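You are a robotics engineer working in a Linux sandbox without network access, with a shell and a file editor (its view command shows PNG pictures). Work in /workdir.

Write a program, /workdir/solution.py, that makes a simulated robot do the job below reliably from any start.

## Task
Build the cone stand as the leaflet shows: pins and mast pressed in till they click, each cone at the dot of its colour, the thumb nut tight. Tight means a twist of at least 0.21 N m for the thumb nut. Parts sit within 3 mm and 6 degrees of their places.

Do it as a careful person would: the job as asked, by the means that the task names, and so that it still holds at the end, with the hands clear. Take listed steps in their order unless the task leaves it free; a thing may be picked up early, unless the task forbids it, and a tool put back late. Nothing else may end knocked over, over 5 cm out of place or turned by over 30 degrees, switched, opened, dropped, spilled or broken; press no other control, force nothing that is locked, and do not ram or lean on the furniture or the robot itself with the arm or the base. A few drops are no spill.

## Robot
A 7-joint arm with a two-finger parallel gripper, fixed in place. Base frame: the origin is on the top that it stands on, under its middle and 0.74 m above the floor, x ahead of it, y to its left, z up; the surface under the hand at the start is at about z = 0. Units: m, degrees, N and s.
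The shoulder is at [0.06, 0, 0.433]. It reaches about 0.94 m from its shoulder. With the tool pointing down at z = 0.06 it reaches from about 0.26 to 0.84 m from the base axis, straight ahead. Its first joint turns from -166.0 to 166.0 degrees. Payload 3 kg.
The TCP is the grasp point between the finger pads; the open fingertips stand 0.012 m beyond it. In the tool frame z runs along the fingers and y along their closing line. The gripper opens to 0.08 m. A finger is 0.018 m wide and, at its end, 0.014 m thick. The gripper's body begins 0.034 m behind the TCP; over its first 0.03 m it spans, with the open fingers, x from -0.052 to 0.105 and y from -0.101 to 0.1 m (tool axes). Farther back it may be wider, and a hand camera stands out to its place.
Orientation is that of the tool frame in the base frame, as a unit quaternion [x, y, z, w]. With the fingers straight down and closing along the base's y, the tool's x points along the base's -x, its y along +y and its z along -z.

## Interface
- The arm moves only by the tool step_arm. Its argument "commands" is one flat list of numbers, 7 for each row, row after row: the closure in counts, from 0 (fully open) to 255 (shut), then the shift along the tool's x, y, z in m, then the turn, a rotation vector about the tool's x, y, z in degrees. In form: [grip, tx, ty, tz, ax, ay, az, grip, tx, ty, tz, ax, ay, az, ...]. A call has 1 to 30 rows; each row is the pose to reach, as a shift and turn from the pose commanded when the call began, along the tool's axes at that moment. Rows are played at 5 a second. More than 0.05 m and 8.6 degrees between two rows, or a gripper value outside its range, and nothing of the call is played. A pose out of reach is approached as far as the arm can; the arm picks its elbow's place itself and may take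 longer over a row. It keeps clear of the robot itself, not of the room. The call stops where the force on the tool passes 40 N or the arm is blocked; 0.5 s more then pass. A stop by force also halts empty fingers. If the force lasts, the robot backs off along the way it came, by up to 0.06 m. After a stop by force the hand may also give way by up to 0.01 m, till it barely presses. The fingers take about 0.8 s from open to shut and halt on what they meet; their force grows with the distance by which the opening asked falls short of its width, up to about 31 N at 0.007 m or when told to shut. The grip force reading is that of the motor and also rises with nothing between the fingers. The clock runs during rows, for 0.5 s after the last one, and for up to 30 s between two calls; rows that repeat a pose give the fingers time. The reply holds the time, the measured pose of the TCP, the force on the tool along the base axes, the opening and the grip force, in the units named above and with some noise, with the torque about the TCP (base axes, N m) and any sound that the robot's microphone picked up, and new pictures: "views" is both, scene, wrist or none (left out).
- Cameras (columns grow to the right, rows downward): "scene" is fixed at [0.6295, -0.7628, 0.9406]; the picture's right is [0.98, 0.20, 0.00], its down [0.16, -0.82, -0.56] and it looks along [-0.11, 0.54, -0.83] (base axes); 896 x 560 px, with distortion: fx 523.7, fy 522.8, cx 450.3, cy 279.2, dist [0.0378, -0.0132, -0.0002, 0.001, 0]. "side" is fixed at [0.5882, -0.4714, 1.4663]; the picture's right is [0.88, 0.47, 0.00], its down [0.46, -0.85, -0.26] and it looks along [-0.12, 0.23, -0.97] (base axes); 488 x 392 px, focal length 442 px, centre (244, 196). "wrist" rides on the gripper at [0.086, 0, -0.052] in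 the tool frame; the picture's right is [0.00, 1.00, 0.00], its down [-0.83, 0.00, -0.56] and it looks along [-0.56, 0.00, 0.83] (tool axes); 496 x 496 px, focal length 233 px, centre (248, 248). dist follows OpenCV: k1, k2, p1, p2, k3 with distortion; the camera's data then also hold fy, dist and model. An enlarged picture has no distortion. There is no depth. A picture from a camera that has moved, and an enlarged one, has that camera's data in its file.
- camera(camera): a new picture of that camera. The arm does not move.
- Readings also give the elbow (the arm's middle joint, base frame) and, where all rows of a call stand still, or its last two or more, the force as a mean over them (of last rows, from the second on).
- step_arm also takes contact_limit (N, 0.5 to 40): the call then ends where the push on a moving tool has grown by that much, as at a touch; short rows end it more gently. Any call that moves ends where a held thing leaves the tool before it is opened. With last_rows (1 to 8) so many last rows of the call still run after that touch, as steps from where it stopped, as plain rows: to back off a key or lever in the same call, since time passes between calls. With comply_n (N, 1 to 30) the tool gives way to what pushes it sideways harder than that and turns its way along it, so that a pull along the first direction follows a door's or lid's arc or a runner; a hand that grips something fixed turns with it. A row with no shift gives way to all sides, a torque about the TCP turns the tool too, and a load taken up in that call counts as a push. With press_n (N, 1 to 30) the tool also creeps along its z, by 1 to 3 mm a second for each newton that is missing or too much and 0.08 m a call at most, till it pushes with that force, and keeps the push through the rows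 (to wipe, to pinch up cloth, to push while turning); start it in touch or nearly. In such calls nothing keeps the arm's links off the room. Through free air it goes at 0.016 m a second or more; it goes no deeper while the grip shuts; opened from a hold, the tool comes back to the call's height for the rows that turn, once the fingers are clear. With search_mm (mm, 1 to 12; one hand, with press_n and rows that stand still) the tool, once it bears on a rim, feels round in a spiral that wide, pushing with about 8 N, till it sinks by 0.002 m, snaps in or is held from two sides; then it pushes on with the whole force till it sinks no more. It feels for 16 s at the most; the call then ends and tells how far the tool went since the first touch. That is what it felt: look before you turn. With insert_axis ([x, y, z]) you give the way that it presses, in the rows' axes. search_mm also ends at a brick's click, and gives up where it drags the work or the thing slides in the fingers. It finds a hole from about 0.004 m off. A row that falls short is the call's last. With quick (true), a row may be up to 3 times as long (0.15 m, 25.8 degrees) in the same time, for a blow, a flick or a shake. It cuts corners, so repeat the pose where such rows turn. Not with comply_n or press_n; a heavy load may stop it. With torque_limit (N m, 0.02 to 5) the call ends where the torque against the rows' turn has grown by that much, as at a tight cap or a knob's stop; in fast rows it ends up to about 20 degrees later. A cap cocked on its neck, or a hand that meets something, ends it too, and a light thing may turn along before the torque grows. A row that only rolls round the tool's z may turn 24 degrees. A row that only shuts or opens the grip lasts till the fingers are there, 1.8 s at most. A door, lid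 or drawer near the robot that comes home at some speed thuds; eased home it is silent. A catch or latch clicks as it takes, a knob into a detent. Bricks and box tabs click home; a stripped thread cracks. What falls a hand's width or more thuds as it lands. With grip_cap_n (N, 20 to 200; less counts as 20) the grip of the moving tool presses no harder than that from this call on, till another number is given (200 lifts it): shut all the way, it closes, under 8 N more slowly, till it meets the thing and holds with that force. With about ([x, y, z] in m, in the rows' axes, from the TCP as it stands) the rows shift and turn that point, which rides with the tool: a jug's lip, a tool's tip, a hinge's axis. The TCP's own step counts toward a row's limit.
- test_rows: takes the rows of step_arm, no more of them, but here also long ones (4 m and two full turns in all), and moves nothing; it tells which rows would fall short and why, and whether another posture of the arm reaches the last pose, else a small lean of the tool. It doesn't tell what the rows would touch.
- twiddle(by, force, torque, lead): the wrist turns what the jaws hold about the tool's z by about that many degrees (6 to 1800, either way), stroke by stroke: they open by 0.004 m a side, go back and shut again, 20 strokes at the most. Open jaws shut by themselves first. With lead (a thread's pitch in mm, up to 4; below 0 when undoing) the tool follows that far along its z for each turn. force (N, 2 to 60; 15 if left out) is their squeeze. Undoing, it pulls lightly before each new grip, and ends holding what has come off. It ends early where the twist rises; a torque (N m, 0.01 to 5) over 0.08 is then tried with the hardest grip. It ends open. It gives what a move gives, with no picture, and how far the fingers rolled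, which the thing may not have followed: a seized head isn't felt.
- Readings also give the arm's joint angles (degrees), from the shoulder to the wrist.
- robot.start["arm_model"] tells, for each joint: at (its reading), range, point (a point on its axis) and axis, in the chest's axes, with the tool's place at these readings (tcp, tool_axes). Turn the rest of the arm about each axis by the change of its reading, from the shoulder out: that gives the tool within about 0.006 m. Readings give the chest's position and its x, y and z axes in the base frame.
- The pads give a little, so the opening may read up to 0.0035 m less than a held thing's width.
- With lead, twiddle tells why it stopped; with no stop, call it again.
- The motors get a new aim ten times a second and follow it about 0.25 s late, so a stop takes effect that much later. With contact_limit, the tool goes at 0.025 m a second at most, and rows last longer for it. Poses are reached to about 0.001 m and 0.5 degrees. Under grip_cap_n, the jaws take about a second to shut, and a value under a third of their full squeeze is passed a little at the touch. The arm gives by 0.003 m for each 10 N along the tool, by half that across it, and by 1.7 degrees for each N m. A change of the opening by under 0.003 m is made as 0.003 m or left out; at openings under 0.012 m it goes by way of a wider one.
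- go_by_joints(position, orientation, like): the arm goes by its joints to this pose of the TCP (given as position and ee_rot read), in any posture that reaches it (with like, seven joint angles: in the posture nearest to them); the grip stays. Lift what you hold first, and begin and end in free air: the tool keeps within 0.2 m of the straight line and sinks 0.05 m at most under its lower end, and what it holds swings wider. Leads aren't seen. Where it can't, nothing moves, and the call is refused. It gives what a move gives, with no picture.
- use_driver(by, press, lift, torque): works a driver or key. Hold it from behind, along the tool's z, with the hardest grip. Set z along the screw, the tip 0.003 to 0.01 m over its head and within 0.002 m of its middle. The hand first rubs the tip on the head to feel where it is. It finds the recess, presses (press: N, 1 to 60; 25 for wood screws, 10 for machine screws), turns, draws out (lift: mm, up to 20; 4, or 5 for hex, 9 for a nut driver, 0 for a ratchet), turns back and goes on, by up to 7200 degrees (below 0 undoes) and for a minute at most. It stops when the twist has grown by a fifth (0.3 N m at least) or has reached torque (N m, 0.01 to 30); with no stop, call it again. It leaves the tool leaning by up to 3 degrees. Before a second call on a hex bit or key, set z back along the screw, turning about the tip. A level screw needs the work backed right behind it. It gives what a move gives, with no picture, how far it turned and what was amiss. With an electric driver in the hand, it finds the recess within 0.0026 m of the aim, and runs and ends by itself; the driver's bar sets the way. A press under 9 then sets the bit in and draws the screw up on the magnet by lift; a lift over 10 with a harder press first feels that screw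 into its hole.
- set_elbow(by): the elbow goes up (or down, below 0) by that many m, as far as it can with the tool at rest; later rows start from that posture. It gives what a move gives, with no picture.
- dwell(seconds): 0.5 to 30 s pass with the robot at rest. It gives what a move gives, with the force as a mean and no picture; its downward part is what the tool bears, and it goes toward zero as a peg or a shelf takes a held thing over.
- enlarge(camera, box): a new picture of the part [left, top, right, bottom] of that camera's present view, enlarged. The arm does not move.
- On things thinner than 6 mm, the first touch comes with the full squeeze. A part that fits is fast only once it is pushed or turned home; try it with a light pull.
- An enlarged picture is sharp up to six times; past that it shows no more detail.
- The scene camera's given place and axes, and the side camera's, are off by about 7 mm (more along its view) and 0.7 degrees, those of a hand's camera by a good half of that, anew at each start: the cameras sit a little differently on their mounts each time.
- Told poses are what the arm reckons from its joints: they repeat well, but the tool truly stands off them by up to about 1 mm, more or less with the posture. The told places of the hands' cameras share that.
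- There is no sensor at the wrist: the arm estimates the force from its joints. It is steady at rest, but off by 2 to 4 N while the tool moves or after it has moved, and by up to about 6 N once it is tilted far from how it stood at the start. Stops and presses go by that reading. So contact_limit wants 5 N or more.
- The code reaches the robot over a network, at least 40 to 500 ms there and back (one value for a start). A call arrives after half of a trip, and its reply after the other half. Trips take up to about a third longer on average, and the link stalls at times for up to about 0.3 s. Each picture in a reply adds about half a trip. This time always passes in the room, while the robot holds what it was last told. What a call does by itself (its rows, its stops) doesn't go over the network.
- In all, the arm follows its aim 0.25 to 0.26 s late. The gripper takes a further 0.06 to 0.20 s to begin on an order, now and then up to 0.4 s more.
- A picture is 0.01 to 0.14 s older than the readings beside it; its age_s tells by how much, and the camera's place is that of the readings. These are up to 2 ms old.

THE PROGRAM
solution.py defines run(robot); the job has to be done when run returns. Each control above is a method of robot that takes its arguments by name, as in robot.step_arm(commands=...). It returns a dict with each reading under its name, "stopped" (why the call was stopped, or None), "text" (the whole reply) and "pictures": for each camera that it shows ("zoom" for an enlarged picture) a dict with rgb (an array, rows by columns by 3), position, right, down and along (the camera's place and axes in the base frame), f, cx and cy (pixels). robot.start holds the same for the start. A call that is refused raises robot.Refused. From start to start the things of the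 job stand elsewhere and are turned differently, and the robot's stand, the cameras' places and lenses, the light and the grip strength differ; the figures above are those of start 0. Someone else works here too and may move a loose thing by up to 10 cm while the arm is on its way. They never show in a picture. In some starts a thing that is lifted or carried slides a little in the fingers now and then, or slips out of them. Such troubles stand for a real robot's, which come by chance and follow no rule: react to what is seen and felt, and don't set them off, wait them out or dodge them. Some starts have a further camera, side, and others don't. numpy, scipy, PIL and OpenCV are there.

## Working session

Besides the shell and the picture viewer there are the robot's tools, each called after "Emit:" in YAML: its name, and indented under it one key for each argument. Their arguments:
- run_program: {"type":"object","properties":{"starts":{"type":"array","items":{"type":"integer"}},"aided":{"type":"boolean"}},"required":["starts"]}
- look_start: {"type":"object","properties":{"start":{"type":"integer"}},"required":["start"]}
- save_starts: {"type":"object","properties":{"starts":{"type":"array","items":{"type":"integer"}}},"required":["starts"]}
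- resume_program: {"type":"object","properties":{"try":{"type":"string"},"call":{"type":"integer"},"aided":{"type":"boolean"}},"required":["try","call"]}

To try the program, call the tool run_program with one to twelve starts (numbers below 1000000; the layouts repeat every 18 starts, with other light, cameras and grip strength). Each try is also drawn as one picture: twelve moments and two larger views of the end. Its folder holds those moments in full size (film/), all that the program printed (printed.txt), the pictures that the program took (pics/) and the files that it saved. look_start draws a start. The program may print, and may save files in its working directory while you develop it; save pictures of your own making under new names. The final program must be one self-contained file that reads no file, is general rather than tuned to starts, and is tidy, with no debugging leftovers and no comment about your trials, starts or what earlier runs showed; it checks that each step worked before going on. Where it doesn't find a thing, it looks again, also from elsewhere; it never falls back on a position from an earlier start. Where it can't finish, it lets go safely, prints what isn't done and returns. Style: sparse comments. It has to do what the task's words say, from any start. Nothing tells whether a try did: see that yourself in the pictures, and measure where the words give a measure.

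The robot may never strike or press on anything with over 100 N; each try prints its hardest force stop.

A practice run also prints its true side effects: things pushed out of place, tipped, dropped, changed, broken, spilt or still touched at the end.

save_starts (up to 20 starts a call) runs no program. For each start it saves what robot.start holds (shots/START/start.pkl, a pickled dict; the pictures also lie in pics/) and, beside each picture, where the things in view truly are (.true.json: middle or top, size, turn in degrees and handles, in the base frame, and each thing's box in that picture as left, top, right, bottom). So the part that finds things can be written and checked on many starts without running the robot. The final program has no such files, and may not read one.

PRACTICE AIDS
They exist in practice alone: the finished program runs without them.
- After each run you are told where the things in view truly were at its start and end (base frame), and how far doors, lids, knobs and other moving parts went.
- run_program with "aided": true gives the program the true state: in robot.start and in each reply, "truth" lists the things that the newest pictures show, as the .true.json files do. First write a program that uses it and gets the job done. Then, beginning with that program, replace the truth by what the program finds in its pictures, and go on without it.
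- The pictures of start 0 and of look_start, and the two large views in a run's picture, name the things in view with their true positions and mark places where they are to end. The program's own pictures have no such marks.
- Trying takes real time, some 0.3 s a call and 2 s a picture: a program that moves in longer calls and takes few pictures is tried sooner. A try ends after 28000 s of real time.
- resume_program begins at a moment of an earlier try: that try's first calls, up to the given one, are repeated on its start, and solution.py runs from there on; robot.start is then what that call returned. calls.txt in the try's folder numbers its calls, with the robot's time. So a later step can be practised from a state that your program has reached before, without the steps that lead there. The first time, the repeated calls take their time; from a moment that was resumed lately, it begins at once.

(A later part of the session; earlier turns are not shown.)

```bash
cd /workdir && cat src/40_parts.py src/45_find.py
```

```text
# ---------------------------------------------------------------- the parts of the kit, in mm

BOSSES, BOSS_Y, DOT_Y, SOCKET_Y = (-117, -39, 39, 117), -12, -50, 40
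FOOT, SHOULDER_Z = 10, 190
RACK_HOLES = (-45, -85, -125, -165)
THREADS = ('yellow', 'green', 'red', 'blue')


class Kind:
    """What a part looks like. It is sought by its colour in its sections at the given levels.
    Period is the turn after which it looks the same again, 0 for a round part; lying is its
    tilt when it has fallen over."""

    def __init__(self, name, colour, shape, solids, levels, period=0, lying=90):
        self.name, self.colour, self.shape, self.solids = name, colour, shape, solids
        self.levels, self.period, self.lying = MM * np.array(levels), period, lying
        self.points = np.vstack([solid.points() for solid in solids])
        self.middle = self.points.mean(0)
        self.radius, self.height = norm(self.points[:, :2]).max(), self.points[:, 2].max()

    def looks(self, pose):
        return LYING_PIN if self is PIN and 60 < tilt_of(pose) < 120 else self.shape


class Thing:
    def __init__(self, kind, pose):
        self.kind, self.pose = kind, pose
        self.mounted = self.lost = False

    @property
    def solids(self):
        return [solid.moved(self.pose) for solid in self.kind.solids]

    @property
    def points(self):
        return apply(self.pose, self.kind.points)


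def solids_of(things):
    return [solid for thing in things for solid in thing.solids]


class Assembly:
    """The shape of the base with the things on it. Those that have play only hide edges."""

    def __init__(self, things):
        self.parts = [Thing(thing.kind, inv(things[0].pose) @ thing.pose) for thing in things]

    def outline(self, eye):
        edges = []
        for part in (part for part in self.parts if part.kind in (BASE, PIN, SEAT, MAST)):
            points, tangents = part.kind.shape.outline(apply(inv(part.pose), eye))
            points, tangents = apply(part.pose, points), tangents @ rot(part.pose).T
            others = solids_of(other for other in self.parts if other is not part)
            edges.append(np.hstack([points, tangents])[unhidden(points, eye, others)])
        return np.hsplit(np.vstack(edges), 2)


def base_shape():
    shape = Shape().block(-160, 160, -60, 60, 0, 9, foot=False)
    shape.block(-13, 13, SOCKET_Y - 13, SOCKET_Y + 13, 10, 38, foot=False)
    shape.square(8.77, 38, SOCKET_Y).square(7.21, 36.5, SOCKET_Y)
    for x in BOSSES:
        shape.lathe([(16, 10), (16, 26)], (1,), x, BOSS_Y, foot=False)
        shape.ring(5.64, 26, x, BOSS_Y).ring(4.08, 24.5, x, BOSS_Y).ring(6.9, 10.15, x, DOT_Y)
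    return shape


def with_pin(shape, x=0, z=0):
    return shape.lathe([(2.7, z), (4, z + 1.5), (4, z + 98.5), (2.7, z + 100)], (3,), x)


def with_mast(shape, z=0):
    shape.block(-7, 7, -7, 7, z, z + 180).block(-5, 5, -5, 5, z + 180, z + 199.5, foot=False)
    return shape.lathe([(3, z + 199.5), (3, z + 217.4), (1.9, z + 219)], (2,), foot=False)


def rack_shape(filled):
    shape = Shape(3).block(-195, 25, -28, 28, 0, 35, foot=False)
    for x in RACK_HOLES * filled:
        with_pin(shape, x, 5)
    return with_mast(shape, 5) if filled else shape


def guide_shape():
    shape = Shape().block(-12, 12, -12, 12, 0, 20).square(5.2, 18.5)
    shape.block(-8, 8, -45, -11, 0, 9).block(-130, 130, -60, -44, 0, 9)
    for x in BOSSES:
        shape.ring(2.8, 9, x, -52)
    return shape


def cone_shape():
    shape = Shape().lathe([(24.6, 4.8), (27, 7.8), (22.4, 99), (19.5, 103)])
    return shape.lathe([(10, 103), (10, 110)], (0, 1)).ring(6.9, 110)


def leaflet_shape():
    shape, corners = Shape(), [(-212, 0, 4), (212, 0, 4), (212, 163, 249), (-212, 163, 249)]
    for a, b in zip(corners, np.roll(corners, 1, 0)):
        shape.line(a, b)
    return shape


BASE = Kind('base', 'pale', base_shape(),
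            [box(-160, 160, -60, 60, 0, 10), box(-13, 13, SOCKET_Y - 13, SOCKET_Y + 13, 10, 38)]
            + [post(16, 10, 26, x, BOSS_Y) for x in BOSSES], [8], 360)
LEAFLET = Kind('leaflet', 'pale', leaflet_shape(),
               [box(-213, 213, 0, 12, 0, 300).moved(frame(-2 * MM * Y, turn(X, -33.6))),
                box(-213, 213, 160, 205, 0, 235), box(-213, 213, 80, 160, 0, 115)], [10], 360)
RACK = Kind('rack', 'steel', rack_shape(False), [box(-195, 25, -28, 28, 0, 35)], [], 360)
FULL_RACK = Kind('rack with the pins and the mast', 'steel', rack_shape(True),
                 RACK.solids + [post(5, 35, 224)] + [post(4, 35, 105, x) for x in RACK_HOLES],
                 [45, 60, 75, 90, 100, 210], 360)
PIN = Kind('pin', 'steel', with_pin(Shape(5)), [post(4, 0, 100)], [40, 55, 70, 85, 95])
# The flanks of a lying pin mirror the bench, so it looks thinner.
LYING_PIN = Shape(5).lathe([(2.2, 0), (3.1, 1.5), (3.1, 98.5), (2.2, 100)])
MAST = Kind('mast', 'steel', with_mast(Shape(8)),
            [box(-7, 7, -7, 7, 0, 180), box(-5, 5, -5, 5, 180, 199.5), post(3, 199.5, 219)],
            [50, 80, 110, 140, 170], 90)
SEAT = Kind('seat', 'pale',
            Shape().lathe([(28, 0), (28, 4)], (1,)).lathe([(15, 4), (15, 18), (9, 28)], (2,), foot=False)
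            .ring(4.35, 28), [post(28, 0, 4), post(15, 4, 20), post(12, 20, 28)], [3], lying=127)
CONES = [Kind(f'{colour} cone', colour, cone_shape(),
              [post(27, 0, 50), post(24.8, 50, 103), post(10, 103, 110)], [15, 55, 90], lying=93)
         for colour in THREADS]
GUIDE = Kind('thread guide', 'black', guide_shape(),
             [box(-12, 12, -12, 12, 0, 20), box(-8, 8, -44, -12, 0, 9), box(-130, 130, -60, -44, 0, 9)],
             [6], 360)
WASHER = Kind('washer', 'orange', Shape().lathe([(11, 0), (11, 8)], (1,)).ring(4.2, 8),
              [post(11, 0, 8)], [4])
NUT = Kind('thumb nut', 'brass',
           Shape().lathe([(13.7, 4), (13.7, 14)], (1,)).ring(3.15, 13.5)
           .ring(8.5, 0, faces=[(0, -1)] * 2).ring(3.15, 0, faces=[(0, -1)] * 2),
           [post(8.5, 0, 4), post(14, 4, 14)], [9])


# ---------------------------------------------------------------- finding things

# Shares of its edges that a thing has to show: to be found, and to count as not having moved.
SURE, LIKELY = 0.52, 0.36


class Patch:
    """A rectangle on the bench."""

    def __init__(self, pose, half):
        self.pose, self.half = pose, np.asarray(half, float)

    def contains(self, point, margin=0.0):
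        return np.all(abs(apply(inv(self.pose), point)[:2]) < self.half - margin)

    def cells(self, size, level=0.0):
        x, y = np.meshgrid(*(size * np.arange(-n, n + 1) for n in (self.half / size).astype(int)))
        return apply(self.pose, np.stack([x, y, np.full_like(x, level)], -1))


def find_bench(views):
    """The wooden top; its y points away from the robot."""
    cells = Patch(np.eye(4), (1.3, 1.3)).cells(0.01)
    wood = np.any([(lookup(v.coloured('wood'), v.project(cells)) > 0) & v.sees(cells) for v in views], 0)
    labels = ndimage.label(ndimage.binary_opening(wood, iterations=2))[0]
    wood = (labels > 0) & (np.bincount(labels.ravel())[labels] > 300)
    if not wood.any():
        raise Trouble('the bench is not in view')
    middle, sides, yaw = cv2.minAreaRect(cells[wood][:, :2].astype(np.float32))
    yaw += 90 * (sides[0] < sides[1])
    yaw += 180 * (heading(yaw + 90)[:2] @ middle < 0)
    return Patch(upright(*middle, 0, yaw), (max(sides) / 2, min(sides) / 2))


def find_wall(views, patch, known):
    """The wall, which stands just behind the line where the wood ends."""
    strip = Patch(patch.pose @ frame(patch.half[1] * Y), (patch.half[0] - 0.05, 0.1))
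    cells = strip.cells(2 * MM).reshape(-1, 3)
    local = apply(inv(strip.pose), cells)
    votes = -0.004 * np.sign(local[:, 1])
    for view in views:
        wood = (view.coloured('wood') - 0.3) * ~view.covered(known)
        votes += view.sees(cells) * lookup(wood, view.project(cells))
    lines = []
    for yaw in np.arange(-4, 4.1, 0.2):
        sums, edges = np.histogram(local @ heading(yaw + 90), 160, (-0.16, 0.16), weights=votes)
        lines.append((sums.cumsum().max(), edges[sums.cumsum().argmax() + 1], yaw))
    _, y, yaw = max(lines)
    return box(-2000, 2000, 12, 2000, 0, 2000).moved(strip.pose @ upright(0, y, 0, yaw))


def guesses(kind, views, patch, known, count):
    """The poses on the patch at which the views show most of a part's colour."""
    size = np.clip(kind.radius / 60, 2 * MM, 4 * MM)
    band = np.clip(kind.radius / 2, 6 * MM, 15 * MM)
    cells = patch.cells(size)
    shown, seen = np.zeros((2, len(kind.levels)) + cells.shape[:2], np.float32)
    for view in views:
        colour, free = view.coloured(kind.colour), ~view.covered(known)
        for i, level in enumerate(kind.levels):
            pixels = view.project(cells + level * Z)
            sees = view.sees(cells + level * Z) & lookup(free, pixels)
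            shown[i] += sees * lookup(colour, pixels)
            seen[i] += sees
    charts = shown / (seen + 0.1)
    found = []
    for yaw in np.arange(0, kind.period or 1, 3.0):
        merit = 0
        for level, chart in zip(kind.levels, charts):
            around = Patch(upright(0, 0, 0, -yaw), [kind.radius + band] * 2).cells(size, level)
            solids = kind.solids[:1] if kind is LEAFLET else kind.solids
            away = np.min([solid.distance(around) for solid in solids], 0)
            inside, rim = away < MM, (away > band / 3) & (away < band)
            merit = merit + cv2.filter2D(chart, -1, inside / inside.sum() - 0.8 * rim / rim.sum(),
                                         borderType=cv2.BORDER_CONSTANT) / len(charts)
        peaks = (merit > 0.08) & (merit == cv2.dilate(merit, np.ones((9, 9))))
        found += [(m, x, y, yaw + yaw_of(patch.pose)) for m, (x, y, _) in zip(merit[peaks], cells[peaks])]
    best = []
    for _, x, y, yaw in sorted(found, reverse=True):
        if len(best) < count and all(np.hypot(x - a, y - b) > 0.02 or abs(wrap(yaw - c)) > 12
                                     for a, b, c in best):
            best.append((x, y, yaw))
    return [upright(x, y, 0, yaw) for x, y, yaw in best]


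def settle(kind, pose, views, hiding, span=8):
    """Fits a part that rests within span mm of the pose."""
    ranges = {0: (span, span / 6), 1: (span, span / 6)}
    if kind.period or tilt_of(pose) > 30:
        ranges[5] = (span / 2.5, span / 12)
    pose = search(kind.looks(pose), pose, views, ranges, hiding=hiding)
    slack = (3, 3, 0, 0, 0, 2 * (5 in ranges))
    return fit(kind.looks(pose), pose, views, slack, hiding=hiding, reaches=(5, 3, 2))


def find(kind, views, patch, known, count=1):
    """The poses of up to count parts of a kind, the surest first."""
    poses = guesses(kind, views, patch, known, count + (7 if kind.period else 4))
    if kind is LEAFLET:
        poses = [search(kind.shape, pose, views, {0: (60, 3), 1: (9, 3), 5: (3, 0.75)}, hiding=known)
                 for pose in poses]
    tried = [settle(kind, pose, views, known) for pose in poses]
    found = []
    for pose, score in sorted(tried, key=lambda result: -result[1]):
        if score > SURE and all(norm(pos(pose) - pos(other)) > kind.radius for other in found):
            found.append(pose)
    return found[:count]


def strange_edges(view, others, tolerance):
    """For twelve directions, the edges in the view that the other things do not account for."""
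    known = np.uint8(view.hand | view.covered(solids_of(t for t in others if t.kind is LEAFLET)))
    for thing in others:
        points, tangents = showing(thing.kind.shape, thing.pose, view)
        ends = [view.project(apply(thing.pose, points + way * MM * tangents)) for way in (-3, 3)]
        cv2.polylines(known, np.stack(ends, 1).astype(np.int32), False, 1, 5)
    products, spread = crispness(view.smoothed(view.rgb)), np.ones((2 * tolerance + 1,) * 2)
    return np.array([cv2.dilate(np.uint8(255 * edginess(products, angle)) * (1 - known), spread)
                     for angle in np.radians(np.arange(0, 180, 15))])


def attitudes(kind):
    """The ways in which a part may rest: upright, on its side, or propped on something."""
    step = np.degrees(4 * MM / norm(kind.points - kind.middle).max())
    props = min(2.5 * step, 12) * np.arange(-3, 4)
    tilts = [0, *(props + kind.lying)]
    if kind.height < kind.radius + MM:
        tilts += [*props[4:], 180]
    for tilt in tilts:
        count = 360 / step * (1 if kind is GUIDE else np.sin(np.radians(tilt))) + 6 * bool(kind.period)
        yield from turn(Z, np.linspace(0, 360, int(count) + 1, False)) @ turn(X, tilt)


def resting_poses(kind, views, patch, known):
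    """Batches of poses, each of one attitude, in which a part could rest on the patch."""
    size = 2.5 * MM
    cells = patch.cells(size)
    tops = np.array([solid.top * (solid.distance(cells + pos(solid.pose) * Z) < 0) for solid in known])
    floor, roof = np.where(tops < 12 * MM, tops, 0).max(0), tops.max(0)
    colours = [~view.coloured('wood') if kind.colour == 'steel' else view.coloured(kind.colour)
               for view in views]
    likely = np.zeros(floor.shape, bool)
    for rise in np.arange(4, 70, 4) * MM:
        at = cells + (floor + rise)[..., None] * Z
        likely |= sum(v.sees(at) & lookup(c, v.project(at)) for v, c in zip(views, colours)) >= 3
    for attitude in attitudes(kind):
        anywhere = kind.colour == 'steel' and attitude[2, 2] > 0.99
        spots = np.argwhere((likely | anywhere) & (roof < 0.04))
        around = (kind.points - kind.middle) @ attitude.T
        under = around[np.argsort(around[:, 2])[:len(around) // 2]]
        tile_of = spots // 40 @ (1000, 1)
        for rows in (spots[tile_of == tile] for tile in np.unique(tile_of)):
            feet, places = rows[:, None, ::-1] + under[:, :2] / size, cells[tuple(rows.T)]
            low, high = (np.max(lookup(ground, feet) - under[:, 2], 1) for ground in (floor, roof))
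            perched = (high > low + 3 * MM) & (high < low + 0.04)
            places = np.vstack([places + low[:, None] * Z, (places + high[:, None] * Z)[perched]])
            yield frame(places - attitude @ kind.middle, attitude)


def find_fallen(kind, views, patch, others, bench_top):
    """The pose of a part that has come to rest on the patch in any way, or None."""
    solids, tried, found = solids_of(others), [], []
    hiding = solids + ROBOT_STAND[:1]
    edges = [strange_edges(view, others, int(view.f / norm(view.eye - pos(patch.pose)) * 1.4 * MM))
             for view in views]
    for poses in resting_poses(kind, views, patch, solids):
        merit = sum(evidence(kind.looks(poses[0]), poses, *pair) for pair in zip(views, edges))
        tried.append((merit.max(), poses[merit.argmax()].copy()))
    for _, guess in sorted(tried, key=lambda result: -result[0])[:12]:
        pose, score = settle_freely(kind, guess, views, hiding)
        points, middle = apply(pose, kind.points), apply(pose, kind.middle)
        afloat = abs(gaps(points[None], 0 * points[:, 0], solids + [TOP])[0]) / MM
        is_apart = all(solid.distance(middle) > 0 for solid in solids)
        if score > SURE and afloat < 7 and is_apart and bench_top.contains(middle, -0.04):
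            found.append((score - 0.04 * max(afloat - 1.5, 0), pose))
    if not found:
        return None
    score, pose = max(found, key=lambda result: result[0])
    if kind in (PIN, WASHER) and tilt_of(pose) > 90:
        pose = end_over_end(kind, pose)
    level, level_score = settle(kind, levelled(kind, pose), views, hiding, 3)
    return level if level_score > score - 0.08 else pose


def levelled(kind, pose):
    """The nearest pose in which a part rests on the bench or on the base's plate."""
    tilt = min(0, kind.lying, key=lambda rest: abs(rest - tilt_of(pose)))
    if abs(tilt - tilt_of(pose)) > 8:
        return pose
    middle, axis = apply(pose, kind.middle), rot(pose)[:, 2]
    attitude = turn(unit(np.cross(Z, axis)), tilt - tilt_of(pose)) @ rot(pose)
    pose = frame(middle - attitude @ kind.middle, attitude)
    lowest = apply(pose, kind.shape.edges[:, :3] if tilt else kind.points)[:, 2].min()
    return shifted(pose, (FOOT * MM * (lowest > FOOT * MM / 2) - lowest) * Z)


def end_over_end(kind, pose):
    return pose @ frame(kind.height * Z, turn(X, 180))


def evidence(shape, poses, view, edges):
    """How much speaks for each of the poses, which differ only in place."""
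    middle = poses[len(poses) // 2]
    points, tangents = shape.outline(apply(inv(middle), view.eye))
    pick = np.linspace(0, len(points) - 1, 40).astype(int)
    normals = across(view, middle, points[pick], tangents[pick])[1]
    pixels = view.project(pos(poses)[:, None] + points[pick] @ rot(middle).T)
    cols, rows = np.moveaxis(np.clip(np.rint(pixels), 0, view.size - 1).astype(int), 2, 0)
    return edges[np.rint(azimuth(normals) / 15).astype(int) % 12, rows, cols].mean(1)


def settle_freely(kind, pose, views, hiding):
    middle = frame(kind.middle)
    step = np.degrees(1.5 * MM / norm(kind.points - kind.middle).max())
    ranges = {0: (3, 1.5), 1: (3, 1.5), 2: (6, 1.5), 3: (3 * step, step), 4: (2 * step, step)}
    pose = search(kind.looks(pose), pose, views, ranges, pose @ middle, hiding)
    return fit(kind.looks(pose), pose, views, (3, 3, 3, 6, 6, 6), pose @ middle, hiding, (6, 4, 3, 2))


def between_fingers(kind, pose, tool, view, hiding):
    """Fits a held part; between the pads it can only have slid and turned in their plane."""
    per_mm = min(np.degrees(MM / norm(apply(pose, kind.points) - pos(tool)).max()), 1.2)
    first = fit(kind.shape, pose, [view], (0.2, 0.3, 0.3, 0.2, 0.15 * per_mm, 1), tool, hiding)
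    if first[1] > 0.85:
        return first
    sunk = frame(-12 * MM * rot(tool)[2] * (1, 0, 1)) @ inv(tool) @ pose
    others = []
    for tilt in np.arange(-24, 25, 6):
        guess = search(kind.shape, tool @ frame(rot=turn(Y, tilt)) @ sunk, [view],
                       {0: (14, 1), 2: (20, 1.5), 4: (3, 1.2 * per_mm)}, tool, hiding)
        others.append(fit(kind.shape, guess, [view], (2, 0.4, 2, 0.5, 2, 2), tool, hiding))
    guess = search(kind.shape, pose, [view], {0: (6, 0.7), 1: (1.4, 0.7), 2: (6, 1)}, tool, hiding)
    others.append(fit(kind.shape, guess, [view], (1, 0.5, 1, 0.3, 0.5, 1.5), tool, hiding))

    def merit(result):
        return result[1] - 0.01 * min(angle_between(rot(result[0])[:, 2], rot(pose)[:, 2]), 10)

    best = max(others, key=merit)
    return best if merit(best) > first[1] + 0.08 else first


def sightings(views, base):
    """The edges of the base in each view that shows it well, were the camera ever so far off."""
    matches = []
    for view in views:
        pose = search(BASE.shape, base, [view], {0: (15, 3), 1: (15, 3), 5: (4, 1)})
        pose, score = fit(BASE.shape, pose, [view], (5, 5, 8, 0.5, 0.5, 2))
        found = match(BASE.shape, pose, view, 2)
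        if score > 0.55 and found and len(found.points) > 200:
            matches.append(found)
    return matches


def calibrate(views, bases):
    """The correction of the hand camera's mount that makes the views agree about the base."""
    base, matches = max(((base, sightings(views, base)) for base in bases),
                        key=lambda pair: sum(found.strength.sum() for found in pair[1]))
    if not matches:
        return None
    spread = np.array([10, 10, 0, 0, 0, 3] + [4, 4, 5, 0.4, 0.4, 0.4]
                      + [0.3, 0.3, 0.3, 0.03, 0.03, 0.03] * len(matches))

    def errors(state):
        moved, correction, *wobbles = twist((state * spread).reshape(-1, 6))
        for found, wobble in zip(matches, wobbles):
            found.view.pose = found.view.told @ correction @ wobble
        misses = np.concatenate([found.errors(base @ moved) * found.strength for found in matches])
        return np.concatenate([0.5 * np.sign(misses) * np.sqrt(np.log1p(misses ** 2)), state])

    correction = twist((least_squares(errors, 0 * spread).x * spread)[6:12])
    for view in views:
        view.pose = view.told @ correction
    return correction
```

```bash
cd /workdir && cat src/50_arm.py src/60_bench.py
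```

```text
# ---------------------------------------------------------------- moving

OPEN = 0.08


class Arm:
    """The robot's controls in terms of poses, with its latest readings."""

    def __init__(self, robot):
        self.robot = robot
        self.correction, self.gain = np.eye(4), np.zeros(3)
        self.sounds, self.knocks = '', 0
        self.read(robot.start)
        self.aim, self.asked = self.tool, self.opening

    def read(self, reply):
        self.reply = reply
        self.tool = frame(reply['position'], Rotation.from_quat(reply['ee_rot']).as_matrix())
        self.joints = np.array(reply['joint angles'], float)
        self.opening = reply['opening']
        self.sounds += str(reply.get('heard', ''))
        self.force = np.array(reply.get('mean force', reply['wrist_force']), float)
        self.torque = np.array(reply['wrist_torque'], float)

    def call(self, control, **arguments):
        try:
            self.read(getattr(self.robot, control)(**arguments))
        except self.robot.Refused as refusal:
            raise Trouble(f'{control} was refused: {refusal}') from None
        return self.reply['stopped']

    def play(self, poses, **options):
        """Plays the poses as rows; returns why it was stopped, if it was."""
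        closure = float(np.clip(255 * (1 - self.asked / OPEN), 0, 255))
        for first in range(0, len(poses), 30):
            batch = np.array(poses[first:first + 30])
            steps = inv(self.aim) @ batch
            rows = np.column_stack([np.full(len(batch), closure), pos(steps), rotvec(rot(steps))])
            stopped = self.call('step_arm', commands=rows.ravel().tolist(), **options)
            if not stopped and norm(pos(self.tool) - pos(batch[-1])) > 14 * MM:
                stopped = 'the arm fell short'
            self.aim = self.tool if stopped or 'out of reach' in self.reply['text'] else batch[-1]
            if stopped:
                return stopped
        return None

    def line(self, *goals, step=0.03, rest=1, **options):
        poses = [self.aim]
        for goal in goals:
            way = inv(poses[-1]) @ goal
            count = int(max(norm(pos(way)) / step, norm(rotvec(rot(way))) / 7)) + 1
            poses += list(between(poses[-1], goal, np.arange(1, count + 1) / count))
        return self.play(poses[1:] + poses[-1:] * rest, **options)

    def move_by(self, shift, **options):
        return self.line(shifted(self.aim, shift), **options)

    def grip(self, opening, **options):
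        self.asked = opening
        self.play([self.aim] * 2, **options)

    def jump(self, joints, halvings=3):
        """Goes to a posture, in shorter legs if the robot finds no way."""
        goal, before = link_frames(joints)[7], self.joints
        try:
            stopped = self.call('go_by_joints', position=pos(goal).tolist(), like=joints.tolist(),
                                orientation=Rotation.from_matrix(rot(goal)).as_quat().tolist())
        except Trouble:
            if halvings:
                self.jump((self.joints + joints) / 2, halvings - 1)
                return self.jump(joints, halvings - 1)
            stopped = self.line(goal)
        self.aim = self.tool if stopped else goal
        if stopped and 'blocked' in stopped:
            self.knocks += 1
            back = before - self.joints
            self.line(link_frames(self.joints + back * 8 / max(abs(back).max(), 8))[7])
        if stopped:
            raise Trouble(f'the arm was stopped on its way: {stopped}')

    def view(self, picture):
        hand = [solid.moved(self.tool) for solid in hand_outline(self.opening)]
        return View(picture, self.correction, self.gain, hand)

    def look(self):
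        return self.view(self.robot.camera(camera='wrist')['pictures']['wrist'])

    def enlarged(self, left, top, side):
        corners = [int(left), int(top), int(left + side), int(top + side)]
        return self.robot.enlarge(camera='wrist', box=corners)['pictures']['zoom']

    def close_up(self, points, margin=8 * MM):
        """An enlarged picture that just takes in the points."""
        lens = self.robot.start['pictures']['wrist']
        width = lens['rgb'].shape[1]
        local = apply(inv(self.tool @ CAMERA_MOUNT @ self.correction), points)
        pixels = (lens['cx'], lens['cy']) + lens['f'] * local[:, :2] / np.maximum(local[:, 2:], 0.01)
        rim = lens['f'] * margin / np.maximum(local[:, 2:], 0.05)
        low, high = np.clip([(pixels - rim).min(0), (pixels + rim).max(0)], 0, width)
        least = max(width / 6, lens['f'] * 0.09 / max(local[:, 2].mean(), 0.05))
        side = int(min(max((high - low).max(), least), width))
        return self.view(self.enlarged(*np.clip((low + high - side) // 2, 0, width - side), side))

    def panorama(self):
        """A sharp picture of all that lies ahead of the fingers, put together from six."""
        wide = self.look().rgb
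        side = wide.shape[1] // 3
        tiles = [[self.enlarged(col * side, row * side, side) for col in range(3)] for row in range(2)]

        def evened(row, col):
            rgb, same = tiles[row][col]['rgb'], wide[row * side:, col * side:][:side, :side]
            return np.clip(np.rint(rgb * (same.mean((0, 1)) / rgb.mean((0, 1)))), 0, 255)

        whole = np.vstack([np.hstack([evened(row, col) for col in range(3)]) for row in range(2)])
        return self.view({**tiles[0][0], 'rgb': whole})


def looking_at(target, eye, yaw, above_centre=18):
    """Tool poses that put the camera at the eye, with the target ahead of the fingers."""
    along = unit(target - eye)
    right = unit(np.cross(heading(yaw), along))
    along = np.broadcast_to(along, right.shape)
    axes = np.stack([right, np.cross(along, right), along], -1) @ turn(X, -above_centre)
    return frame(eye, axes) @ inv(CAMERA_MOUNT)


def hand_clearance(tools, solids, opening, load=None):
    balls = [PALM_BALLS] + ([] if opening is None else [finger_balls(opening)])
    if load is not None:
        balls.append(np.column_stack([load, np.zeros(len(load))]))
    return gaps(*placed_balls(tools, np.vstack(balls)), solids + ROBOT_STAND + ROBOT_TRUNK)


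def clearance(joints, solids, opening, load=None):
    """How far each posture keeps the arm, the hand and its load from the solids."""
    valid, joints = ~np.isnan(joints).any(1), np.nan_to_num(joints)
    centres, radii = arm_balls(joints)
    least = np.minimum(hand_clearance(link_frames(joints)[7], solids, opening, load),
                       gaps(centres, radii + 8 * MM, solids + ROBOT_STAND))
    return np.where(valid, least, -1.0)


class Router:
    """Finds postures that lead from start to goal in free air; room gives their clearance."""

    def __init__(self, start, goal, room, margin):
        self.ends, self.room, self.margin = np.array([start, goal]), room, margin
        self.end_tools, end_room = link_frames(self.ends)[7], room(self.ends)
        self.end_margins = np.minimum(0.6 * end_room, end_room - 2 * MM)

    def is_free(self, a, b):
        path = np.linspace(a, b, int(abs(b - a).max() / 1.5) + 4)
        tools = link_frames(path)[7]
        places = pos(tools)
        off_line = norm(places - np.linspace(places[0], places[-1], len(path))).max()
        if off_line > 0.15 or places[:, 2].min() < places[[0, -1], 2].min() - 0.03:
            return False
        apart = np.maximum(norm(places[:, None] - pos(self.end_tools)) - 0.08, 0)
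        turned = abs(rot(tools)[:, None] - rot(self.end_tools)).max((2, 3))
        needed = np.minimum((self.end_margins + 0.1 * apart + 0.015 * turned).min(1), self.margin)
        return all(np.all(self.room(path[::every]) >= needed[::every]) for every in (7, 1))

    def rises(self, end):
        q, tool = self.ends[end], self.end_tools[end]
        out = azimuth(pos(tool) - SHOULDER)
        shifts = [up * Z + aside for up in (0.04, 0.09, 0.16, 0.24, 0.34)
                  for aside in (0, *0.1 * heading(out + np.arange(0, 360, 90)))]
        raised = follow(np.tile(q, (len(shifts), 1)), shifted(tool, np.array(shifts)), 8)
        raised = raised[self.room(raised) > self.margin]
        ways = [[q]] + [[q, other] for other in raised if self.is_free(q, other)]
        ready = np.array([out, -10, 0, 125, 0, 65, q[6]])
        return ways + [way + [ready] for way in ways if self.is_free(way[-1], ready)][:1]

    def plain(self):
        """Straight there, or over the top."""
        if self.is_free(*self.ends):
            return [self.ends[1]]
        pairs = itertools.product(self.rises(0), self.rises(1))
        for up, down in sorted(pairs, key=lambda pair: effort(pair[0] + pair[1][::-1])):
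            legs = np.linspace(up[-1], down[-1], int(abs(up[-1] - down[-1])[:4].max() / 60) + 2)
            if all(self.is_free(a, b) for a, b in zip(legs, legs[1:])):
                return up[1:] + list(legs[1:-1]) + down[::-1]
        return None

    def winding(self):
        """Grows a tree of postures from each end till the two meet."""
        low = np.maximum(self.ends.min(0) - 35, JOINT_LOW + 3)
        high = np.minimum(self.ends.max(0) + 35, JOINT_HIGH - 3)
        trees = [self.rises(0), self.rises(1)]
        for i, aim in enumerate(np.random.default_rng(0).uniform(low, high, (200, 7))):
            tips = [None, None]
            for end in (i % 2, 1 - i % 2):
                tip = min(trees[end], key=lambda way: effort([way[-1], aim]))
                for q in np.linspace(tip[-1], aim, int(abs(aim - tip[-1]).max() / 15) + 2)[1:]:
                    if not self.is_free(tip[-1], q):
                        break
                    tip = tip + [q]
                    trees[end].append(tip)
                tips[end], aim = tip, tip[-1]
            if np.allclose(tips[0][-1], tips[1][-1]):
                return self.shortened(tips[0] + tips[1][-2::-1])
        return None

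    def shortened(self, way):
        if len(way) < 2:
            return []
        far = next((i for i in range(len(way) - 1, 1, -1) if self.is_free(way[0], way[i])), 1)
        return [way[far]] + self.shortened(way[far:])


def effort(stops):
    return np.sum(norm(np.diff(stops, axis=0) * (1, 1, 0.5, 1, 0.4, 0.4, 0.2)) + 10)



# ---------------------------------------------------------------- keeping track of the bench

KIT = [(BASE, 1), *[(cone, 1) for cone in CONES], (LEAFLET, 1), (GUIDE, 1), (SEAT, 4),
       (FULL_RACK, 1), (WASHER, 1), (NUT, 1)]
# Spots to look at, as shares of the bench's half length and half width.
ROUNDS = [[(-0.53, 0.2), (-0.32, -0.45), (0.08, 0.2), (0.48, -0.2)],
          [(0.6, 0.15), (0.25, -0.55), (-0.2, 0.5), (-0.7, 0.55)],
          [(-0.45, -0.1), (-0.05, -0.2), (0.3, 0.3), (0.65, -0.5)]]


class Bench:
    """What stands where, and the arm's ways among it."""

    def __init__(self, arm):
        self.arm, self.things, self.fixed = arm, [], []
        self.patch = self.held = self.in_hand = None

    def all(self, kind):
        return [thing for thing in self.things if thing.kind is kind]

    def standing(self, *without):
        return [thing for thing in self.things
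                if not thing.lost and thing not in (self.held, *without)]

    def solids(self, *without):
        return self.fixed + solids_of(self.standing(*without))

    def hiding(self, *without):
        carried = [] if self.held in (None, *without) else self.carried().solids
        return self.solids(*without) + ROBOT_STAND[:1] + carried

    def carried(self):
        self.held.pose = self.arm.tool @ self.in_hand
        return self.held

    def room(self, joints):
        load = apply(self.in_hand, self.held.kind.points) if self.held else None
        return clearance(joints, self.solids() + [TOP], self.arm.opening, load)

    def way(self, start, goal):
        wide, narrow = (Router(start, goal, self.room, margin * MM) for margin in (30, 14))
        return wide.plain() or narrow.plain() or narrow.winding()

    def travel(self, joints):
        stops = self.way(self.arm.joints, joints)
        if stops is None:
            raise Trouble('there is no free way for the arm')
        for stop in stops:
            self.arm.jump(stop)
        self.arm.play([self.arm.aim])

    def approach(self, stances):
        """Goes to the first of the stances to which there is a way."""
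        for stance in stances[:12:2]:
            if self.way(self.arm.joints, stance.joints):
                self.travel(stance.joints)
                return stance
        raise Trouble('there is no way to put it down')

    def look_at(self, target, height, slant=(0, 0, 0)):
        """Takes the camera to an easy place about that high over the target."""
        steps = np.linspace(-0.25, 0.25, 11)
        options = np.array(list(itertools.product(steps, steps, [0], range(-60, 61, 20))))
        tools = looking_at(target, target + height * Z + slant + options[:, :3],
                           azimuth(target - SHOULDER) + options[:, 3])
        joints, cost = easy_posture(tools)
        cost += 20 * norm(options[:, :2]) + abs(options[:, 3]) / 50
        cost[(self.room(joints) < 0.05) | (norm((pos(tools) - SHOULDER)[:, :2]) < 0.3)] = np.inf
        if np.isinf(cost.min()):
            raise Trouble('there is no place to look from')
        self.travel(joints[cost.argmin()])

    def spot(self, share):
        return apply(self.patch.pose, (*(share * self.patch.half), 0))

    def survey(self):
        arm = self.arm
        arm.move_by(Z * max(0.42 - pos(arm.tool)[2], 0))
        pictures = [reply['pictures']['scene'] for reply in (arm.robot.start, arm.robot.camera(camera='scene'))]
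        self.patch = find_bench([View(picture, gain=View(picture).balance()) for picture in pictures])
        length, width = self.patch.half / MM
        # Till the leaflet shows where the back is, any far edge may have the wall behind it.
        sides = [self.patch.pose @ upright(0, 0, 0, yaw) for yaw in (0, 180)]
        walls = [box(-2000, 2000, width - 10, 2000, 0, 2000).moved(side) for side in sides]
        self.fixed = [wall for wall in walls if wall.distance(Z) > 0.29]
        self.fixed.append(box(-length, length, -width, width, 0, 255).moved(self.patch.pose))
        views = []
        for shares in ROUNDS:
            for share in shares:
                self.look_at(self.spot(share), 0.5)
                views.append(arm.panorama())
            missing = self.take_stock(views)
            if not missing:
                leaflet, = self.all(LEAFLET)
                self.patch.pose = max(sides, key=lambda side: pos(inv(side) @ leaflet.pose)[1])
                self.fixed = [find_wall(views, self.patch, solids_of(self.things))]
                return views
        raise Trouble(f'the {missing.name} was not found')

    def take_stock(self, views):
        """Finds the kit in the views; returns the first kind that falls short."""
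        arm = self.arm
        arm.gain = np.median([view.balance() for view in views], 0)
        for view in views:
            view.gain = arm.gain
        self.things = []
        correction = calibrate(views, guesses(BASE, views, self.patch, ROBOT_STAND[:1], 4))
        if correction is None:
            return BASE
        arm.correction = correction
        for kind, count in KIT:
            patch = Patch(self.patch.pose, self.patch.half - 0.07 * (kind is LEAFLET))
            poses = find(kind, views, patch, ROBOT_STAND[:1] + solids_of(self.things), count)
            if len(poses) < count:
                return kind
            self.things += [Thing(kind, pose) for pose in poses]
        rack, = self.all(FULL_RACK)
        rack.kind = RACK
        self.things += [Thing(kind, rack.pose @ frame((x * MM, 0, 5 * MM)))
                        for kind, x in [(MAST, 0)] + [(PIN, x) for x in RACK_HOLES]]
        return None

    def refine_camera(self, views):
        """Adds near views of the base from all round to those that the camera is set by."""
        base, = self.all(BASE)
        target, views = pos(base.pose), list(views)
        for yaw in (60, -20, -100, -180):
            yaws = azimuth(target - SHOULDER) + yaw + np.repeat([0, -20, 20], 3)
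            heights = np.tile([0.3, 0.36, 0.42], 3)[:, None]
            joints, cost = easy_posture(looking_at(target, target + heights * (Z - 0.35 * heading(yaws)), yaws))
            usable = np.flatnonzero((cost < 5) & (self.room(joints) > 0.03))
            if len(usable):
                self.travel(joints[usable[0]])
                views.append(self.arm.panorama())
        correction = calibrate(views, [base.pose])
        if correction is not None:
            self.arm.correction = correction
        base.pose = settle(BASE, base.pose, views, self.hiding(base), 4)[0]
        return views

    def dot_colours(self, views):
        base, = self.all(BASE)
        dots = apply(base.pose, [(x * MM, DOT_Y * MM, 10 * MM) for x in BOSSES])
        votes = {colour: sum(view.sees(dots) * lookup(view.coloured(colour), view.project(dots))
                             for view in views) for colour in THREADS}
        order = max(itertools.permutations(THREADS),
                    key=lambda colours: sum(votes[colour][i] for i, colour in enumerate(colours)))
        if sum(votes[colour][i] > 0 for i, colour in enumerate(order)) < 3:
            raise Trouble('the colours of the dots cannot be read')
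        return order

    def riders(self, thing):
        return [other for other in self.things if other.mounted and thing.kind is BASE]

    def with_riders(self, thing):
        if not self.riders(thing):
            return thing.kind
        kind = copy.copy(thing.kind)
        kind.shape = Assembly([thing] + self.riders(thing))
        return kind

    def shift(self, thing, pose):
        for rider in self.riders(thing):
            rider.pose = pose @ inv(thing.pose) @ rider.pose
        thing.pose, thing.lost = pose, False

    def masked(self, view):
        if self.held:
            view.hand |= view.covered(self.carried().solids)
        return view

    def refit(self, thing, span=8, detail=None):
        """Looks at a thing from where the hand is; says whether it is still there."""
        views = [self.arm.close_up(thing.points, (span + 4) * MM if stands(thing) else 0.12)]
        if detail is not None:
            views.append(self.arm.close_up([detail], 0.05))
        settle_within = partial(settle, self.with_riders(thing), thing.pose,
                                [self.masked(view) for view in views],
                                self.hiding(thing, *self.riders(thing)))
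        pose, score = settle_within(span)
        if score < 0.75 and norm(pos(pose) - pos(thing.pose)) > 2 * MM:
            near, near_score = settle_within(1)
            if near_score > score - 0.1:
                pose, score = near, near_score
        if score > SURE:
            self.shift(thing, pose)
        return score > (LIKELY if norm(pos(pose) - pos(thing.pose)) < 3 * MM else SURE)

    def glance(self):
        """Finds again whatever in view has left its place; says whether all was as known."""
        view, strays = self.arm.look(), []
        for thing in self.things:
            if thing.kind.colour == 'steel' or thing.kind is LEAFLET or thing.mounted or thing is self.held:
                continue
            points = np.vstack([0.6 * solid.points() + 0.4 * pos(solid.pose) for solid in thing.solids])
            seen = view.sees(points, 4) & unhidden(points, view.eye, self.hiding(thing) + ROBOT_TRUNK)
            if seen.mean() > 0.5 and lookup(view.coloured(thing.kind.colour), view.project(points[seen])).mean() < 0.5:
                strays.append(thing)
        strays = [thing for thing in strays if not self.refit(thing)]
        for thing in strays:
            self.seek(thing)
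        return not strays

    def seek(self, thing):
        """Looks for a thing round its last place, then all over the bench."""
        last = thing.points.mean(0) * (1, 1, 0)
        tiles = [self.spot(share) for share in itertools.product((-0.7, -0.25, 0.25, 0.7), (-0.5, 0.5))]
        for middle in [last] + sorted(tiles, key=lambda tile: norm(tile - last)):
            views = []
            for yaw in (0, 120, 240):
                self.look_at(middle, 0.38, 0.16 * heading(yaw))
                views.append(self.masked(self.arm.panorama()))
            half = 0.32 if thing.kind is BASE else 0.2
            pose = self.pick_out(thing, views, Patch(frame(middle), (half, half)))
            if pose is not None:
                return self.shift(thing, pose)
        raise Trouble(f'the {thing.kind.name} is nowhere to be seen')

    def pick_out(self, thing, views, patch):
        kind = thing.kind
        others = self.standing(thing, *self.riders(thing))
        known = solids_of(others) + ROBOT_STAND[:1]
        if kind is BASE:
            return next(iter(find(self.with_riders(thing), views, patch, known)), None)
        for hole in self.free_holes(thing):
            if fit(kind.shape, hole, views, (1, 1, 0, 0.5, 0.5, 1), hiding=known)[1] > 0.6:
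                return hole
        return find_fallen(kind, views, patch, others, self.patch)

    def free_holes(self, thing):
        """The places in the rack that would take this part."""
        rack, = self.all(RACK)
        holes = [rack.pose @ frame((x * MM, 0, 5 * MM))
                 for x in {PIN: RACK_HOLES, MAST: [0]}.get(thing.kind, [])]
        taken = [pos(other.pose) for other in self.all(thing.kind) if other is not thing]
        return [hole for hole in holes if all(norm(pos(hole) - place) > 0.02 for place in taken)]

    def check_hold(self):
        """Measures how the held thing sits between the fingers; says whether it sat still."""
        thing, tool = self.carried(), self.arm.tool
        before = thing.points
        for margin in (0.015, 0.04, 0.12):
            view = self.arm.close_up(before, margin)
            pose, score = between_fingers(thing.kind, thing.pose, tool, view, self.hiding(thing))
            if score > SURE:
                self.in_hand = inv(tool) @ pose
                return norm(self.carried().points - before).max() < 2.5 * MM
        raise Trouble('it does not show between the fingers')
```

```bash
cd /workdir && cat src/70_plan.py
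```

```text
# ---------------------------------------------------------------- choosing grips

# A part's width where it is taken, the height that the fingertips stay above, and a cost.
GRIPS = {PIN: [(8, 66, 0), (8, 76, 0.7), (8, 54, 8), (8, 41, 12)],
         MAST: [(10, 181, 0), (14, 145, 3), (14, 100, 12), (14, 45, 18)],
         SEAT: [(30, 5, 0), (56, -10, 3)], GUIDE: [(24, 2, 0)], WASHER: [(22, 1.2, 0)],
         NUT: [(27.5, 4, 0)],
         **{cone: [(46, 72, 0), (46, 80, 1), (48, 50, 3), (51, 25, 12)] for cone in CONES}}
# The leans of the hand at which a part can be fitted; leaning back, the camera cannot tell
# how a rod stands.
FITTING_LEANS = {NUT: (-4, 4), PIN: (-44, 110), MAST: (-44, 110)}
# The tilt from which a part that is let go falls back onto its foot.
RIGHTS_ITSELF = {SEAT: 60, GUIDE: 70, WASHER: 55, NUT: 40}
LEAN_COSTS = {SEAT: 0.3, MAST: 2, WASHER: 2, NUT: 2}
PLAY = 16 * MM


class Step:
    """A part, its place on a thing, what it goes onto there and how deep it engages that."""

    def __init__(self, thing, base, place, onto, depth):
        self.thing, self.base, self.onto, self.depth = thing, base, onto, depth * MM
        self.place = frame(MM * np.array(place))

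    @property
    def goal(self):
        return self.base.pose @ self.place


class Hold:
    """The tool's pose in a part's frame, the part's width there, and the fingers' opening."""

    def __init__(self, cost, pose, width, play=PLAY):
        self.cost, self.pose, self.width, self.opening = cost, pose, width, width + play
        self.lean = np.degrees(np.arctan2(pose[2, 0], -pose[2, 2]))


class Stance:
    """A pose of the tool, the straight way out of it, and the posture at the end of that way."""

    def __init__(self, cost, tool, way, joints):
        self.cost, self.tool, self.way, self.joints = cost, tool, way, joints


def by_cost(options):
    return sorted(options, key=lambda option: option.cost)


def stands(thing):
    return tilt_of(thing.pose) < 40


def holds(thing):
    kind, found = thing.kind, []
    if stands(thing):
        sides = [(90, 0), (270, 0)] if kind is GUIDE else [(0, 0)]
        slants = (-52, -42, -32, -24, -16, -8, 0, 8, 16, 24, 32, 42, 52)
    else:
        top = azimuth(rot(thing.pose)[2])
        sides = [(top, tilt_of(thing.pose)), (top + 180, -tilt_of(thing.pose))]
        slants = (-35, -27, -20, -10, 0, 10, 20, 30, 38, 45, 52)
    for (width, floor, cost), (side, tilt), slant in itertools.product(GRIPS[kind], sides, slants):
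        lean = tilt + slant
        pose = frame(MM * (floor + abs(heading(lean)) @ (12, 9, 0)) * Z,
                     turn(Z, side) @ DOWN @ turn(Y, lean))
        tips = apply(thing.pose @ pose, MM * np.array([(-9, 0, 12), (9, 0, 12)]))
        near = thing.points[norm((thing.points - tips.mean(0))[:, :2]) < 0.04]
        lift = max(near[:, 2].min() + MM - tips[:, 2].min(), 0)
        cost += LEAN_COSTS.get(kind, 1) * min(lean ** 2, 45 * abs(lean)) / 400
        if kind is PIN and tilt:
            cost += slant ** 2 / 150
        if not (stands(thing) and lift > MM):
            pose = shifted(pose, lift * rot(thing.pose)[2])
            found += [Hold(cost, pose, width * MM), Hold(cost + 25, pose, width * MM, PLAY / 2)]
    return by_cost(found)


def crowding(gap):
    return np.where(gap > 2.5 * MM, 25 * MM / np.maximum(gap, MM), np.inf)


def stances(tools, ways, opening, load, others, supports):
    """The usable ones of the poses, the easiest first. The fingers and the load may come
    near the supports."""
    ways = np.broadcast_to(ways, pos(tools).shape)

    def usable(joints, tools, ways):
        cost, (gap, palm_gap) = awkwardness(joints), np.ones((2, len(tools)))
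        for share in (0, 0.1, 0.25, 0.45, 0.7, 1):
            live = np.isfinite(cost + crowding(gap) + crowding(palm_gap))
            if not live.any():
                return []
            q = joints[live] = follow(joints[live], shifted(tools[live], share * ways[live]))
            gap[live] = np.minimum(gap[live], clearance(q, others, opening, load))
            palm_gap[live] = np.minimum(palm_gap[live], clearance(q, supports, None))
        cost = np.maximum(cost, awkwardness(joints)) + crowding(gap) + 0.3 * crowding(palm_gap)
        return [Stance(*row) for row in zip(cost, tools, ways, joints) if np.isfinite(row[0])]

    if not len(tools):
        return []
    free = np.isfinite(crowding(hand_clearance(tools, others, opening, load))
                       + crowding(hand_clearance(tools, supports, None)))
    if not free.any():
        return []
    tools, ways = tools[free], ways[free]
    found = usable(easy_posture(tools)[0], tools, ways)
    if all(stance.cost > 8 for stance in found):
        joints = postures(tools[:, None], LAST_JOINTS)
        which = np.nonzero(awkwardness(joints) < 14)
        which = tuple(index[::len(index) // 600 + 1] for index in which)
        found += usable(joints[which], tools[which[0]], ways[which[0]])
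    return by_cost(found)


def spins(period):
    return frame(rot=turn(Z, np.arange(0, 360, period or 7.5)))


def pick_stances(bench, thing, hold):
    kind, around = thing.kind, bench.solids(thing)
    beds = [solid for solid in around if solid.distance(thing.points).min() < 4 * MM]
    if stands(thing):
        tools = thing.pose @ spins(kind.period) @ hold.pose
        is_free = all(bed.top < thing.points[:, 2].min() + 5 * MM for bed in beds)
        backwards = 0.055 * Z - 0.05 * is_free * unit(rot(tools)[:, :, 2] * (1, 1, 0))
    else:
        rolls = [0] if kind.period else [0, -12, 12, -22, 22]
        tools = thing.pose @ frame(rot=turn(Z, rolls)) @ hold.pose
        if not kind.period and tilt_of(thing.pose) > 170:
            tools = thing.pose @ spins(0) @ hold.pose
        backwards = -0.075 * rot(tools)[:, :, 2]
    tools, ways = np.vstack([tools, tools]), np.vstack([0.075 * Z + 0 * backwards, backwards])

    def fingers_clear(share, opening, solids):
        return gaps(*placed_balls(shifted(tools, share * ways), finger_balls(opening)), solids) > 0

    free = fingers_clear(0, hold.width + 4 * MM, thing.solids)
    for share in np.arange(0, 0.7, 0.13):
        free &= fingers_clear(share, hold.opening, thing.solids + beds + [TOP])
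    return stances(tools[free], ways[free], hold.opening, apply(inv(hold.pose), kind.points),
                   [solid for solid in around if solid not in beds], [TOP] + thing.solids + beds)


def short_of(step, hold):
    """How far above its place a part is let go: a seat slides the last bit down its pin,
    because the palm would meet the pin's end."""
    heights = np.arange(0, step.depth - 0.015, 2 * MM)
    if step.thing.kind is not SEAT or not step.onto:
        return 0
    palms = placed_balls(shifted(step.goal @ hold.pose, heights[:, None] * Z), PALM_BALLS)
    return heights[np.argmax(gaps(*palms, solids_of(step.onto)) > 4 * MM)]


def put_stances(bench, step, hold):
    kind, fall = step.thing.kind, short_of(step, hold)
    least, most = FITTING_LEANS.get(kind, (-110, 110))
    if step.onto and not least < hold.lean < most:
        return []
    found = stances(shifted(step.goal, fall * Z) @ spins(kind.period) @ hold.pose,
                    (step.depth - fall + 0.04) * Z, hold.width + PLAY,
                    apply(inv(hold.pose), kind.points), bench.solids(step.thing, *step.onto),
                    [TOP] + solids_of(step.onto))
    for stance in found:
        stance.cost += 60 * fall
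    return found


def remoteness(points):
    off = abs(norm(points[..., :2]) - 0.55)
    return 0.2 * off + np.maximum(off - 0.15, 0)


def free_spots(bench, thing, needed):
    spots = Patch(bench.patch.pose, bench.patch.half - 0.1).cells(0.05).reshape(-1, 3)
    room = np.min([solid.distance(spots) for solid in bench.solids(thing)], 0)
    return spots[np.argsort(remoteness(spots) - np.minimum(room, needed))[:12:4]]


def lay_bys(bench, thing):
    """Steps that stand a part somewhere else, from where it can be taken anew."""
    steps = [Step(thing, Thing(RACK, hole), (0, 0, 0), bench.all(RACK), 30)
             for hole in bench.free_holes(thing) if norm(pos(hole) - pos(thing.pose)) > 0.01]
    if thing.kind is not PIN:
        steps += [Step(thing, Thing(thing.kind, upright(*spot, yaw_of(thing.pose))), (0, 0, 0), [], 0)
                  for spot in free_spots(bench, thing, thing.kind.radius + 0.12)]
    return steps


def rest_stances(bench, thing, hold):
    """Ways to lay a part on a free spot, so that it falls onto its foot or else lies still."""
    kind, load = thing.kind, apply(inv(hold.pose), thing.kind.points)

    def unrest(slant):
        tilt = abs(wrap(hold.lean - slant))
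        return tilt / 20 if tilt < RIGHTS_ITSELF.get(kind, 0) else 8 + abs(tilt - kind.lying) / 2

    spots = frame(free_spots(bench, thing, 0.18))[:, None] @ spins(15)
    for slant in sorted(range(-40, 61, 5), key=unrest):
        attitude = DOWN @ turn(Y, slant)
        points = load @ attitude.T
        tool = frame(-np.append(points.mean(0)[:2], points[:, 2].min()), attitude)
        if gaps(*placed_balls(tool[None], finger_balls(hold.width)), [TOP]) < 0:
            tool[2, 3] += 3 * MM
        found = stances((spots @ tool).reshape(-1, 4, 4), 0.06 * Z, hold.width + PLAY, load,
                        bench.solids(thing), [TOP])
        for stance in found:
            stance.cost += unrest(slant)
        if found:
            return found
    return []


def plan(bench, thing, puts):
    """The best hold and stance in which to pick a part up; puts tells how a hold can end."""
    options = []
    for hold in holds(thing):
        if hold.cost > min([np.inf] + [option[0] for option in options]):
            break
        picks = pick_stances(bench, thing, hold)
        for put in picks and puts(hold)[:1]:
            options += [(hold.cost + put.cost + pick.cost, hold, pick) for pick in picks[:5:2]]
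    for _, hold, pick in sorted(options, key=lambda option: option[0])[:12]:
        if bench.way(bench.arm.joints, pick.joints):
            return hold, pick
    return None


def guises(thing):
    """Sets a part in turn to each pose that looks the same: a pin has no upper end."""
    yield
    if thing.kind is PIN and not stands(thing):
        thing.pose = end_over_end(PIN, thing.pose)
        yield


def choose_grip(bench, step):
    """A grip that takes the part to its place, or else to a spot for a new grip."""
    thing = step.thing
    ends = [partial(put_stances, bench, other) for other in [step] + lay_bys(bench, thing)]
    plans = (plan(bench, thing, puts)
             for puts in ends + [partial(rest_stances, bench, thing)] for _ in guises(thing))
    return next(filter(None, plans), None)


def is_reachable(bench, thing, push=0, without=()):
    """Whether a part could be taken after that push, with those other things gone."""
    bench, pushed = copy.copy(bench), Thing(thing.kind, shifted(thing.pose, push))
    bench.things = bench.standing(thing, *without)
    return any(pick_stances(bench, pushed, hold) for _ in guises(pushed) for hold in holds(pushed))


def blocker(bench, thing):
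    """A loose part that has to go before this one can be taken, if that would help."""
    loose = [other for other in bench.standing(thing)
             if other.kind in GRIPS and other.kind is not PIN and not other.mounted]
    hand = 0.9 * thing.points.mean(0) + 0.1 * Z
    loose.sort(key=lambda other: norm(other.points - hand).min())
    if is_reachable(bench, thing, without=loose[:4]):
        for count in range(1, 5):
            for group in itertools.combinations(loose[:4], count):
                if is_reachable(bench, thing, without=group):
                    return next((other for other in group if is_reachable(bench, other)), None)
    return None


def sweeps(bench, thing):
    """Stances from which the shut fingers can push a part into the open, each with the push."""
    points, around = thing.points, bench.solids(thing)
    middle, floor = points.mean(0), max(points[:, 2].min(), 0)
    walls = [solid for solid in around + ROBOT_STAND if solid.top > floor + 5 * MM]
    at_rest = min(gaps(points[None], 0 * points[:, 0], walls)[0], 0)
    height = max(floor + 4.5 * MM, 0 if stands(thing) else middle[2] - 6 * MM)
    leans = [frame(abs(slant) * 0.1 * MM * Z, DOWN @ turn(Y, slant) @ turn(X, roll))
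             for slant in (-20, 0, 20, 35, 48) for roll in (0, -20, 20)]
    hands = (spins(15)[:, None] @ leans @ frame(-12 * MM * Z)).reshape(-1, 4, 4)
    bearings = azimuth(rot(thing.pose)[:, 2]) + np.arange(0, 360, 15)
    for length, way in itertools.product((0.05, 0.1, 0.17), heading(bearings)):
        path = points + np.linspace(0, length, 16)[:, None, None] * way
        if (gaps(path, 0 * points[:, 0], walls).min() < at_rest - 2 * MM
                or not bench.patch.contains(middle + length * way, 0.08)):
            continue
        line = middle - np.arange(0, 0.2, 2 * MM)[:, None] * way
        behind = line[np.argmax(norm((line[:, None] - points)[..., :2]).min(1) > 0.024)]
        push = (length + 0.02) * way
        found = stances(shifted(hands, behind * (1, 1, 0) + height * Z), push, 0, None, around, [TOP])
        if found and is_reachable(bench, thing, length * way):
            starts = np.array([stance.tool for stance in found[:20]])
            for stance in stances(starts, 0.07 * Z, 0, None, around, [TOP] + thing.solids)[:3]:
                yield stance, push


def barred(bench, steps):
    """The parts that would be out of reach by the time of their step."""
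    poses, found = [step.thing.pose for step in steps], []
    for step in steps:
        if not is_reachable(bench, step.thing):
            found.append(step.thing)
        step.thing.pose = step.goal
    for step, pose in zip(steps, poses):
        step.thing.pose = pose
    return found
```

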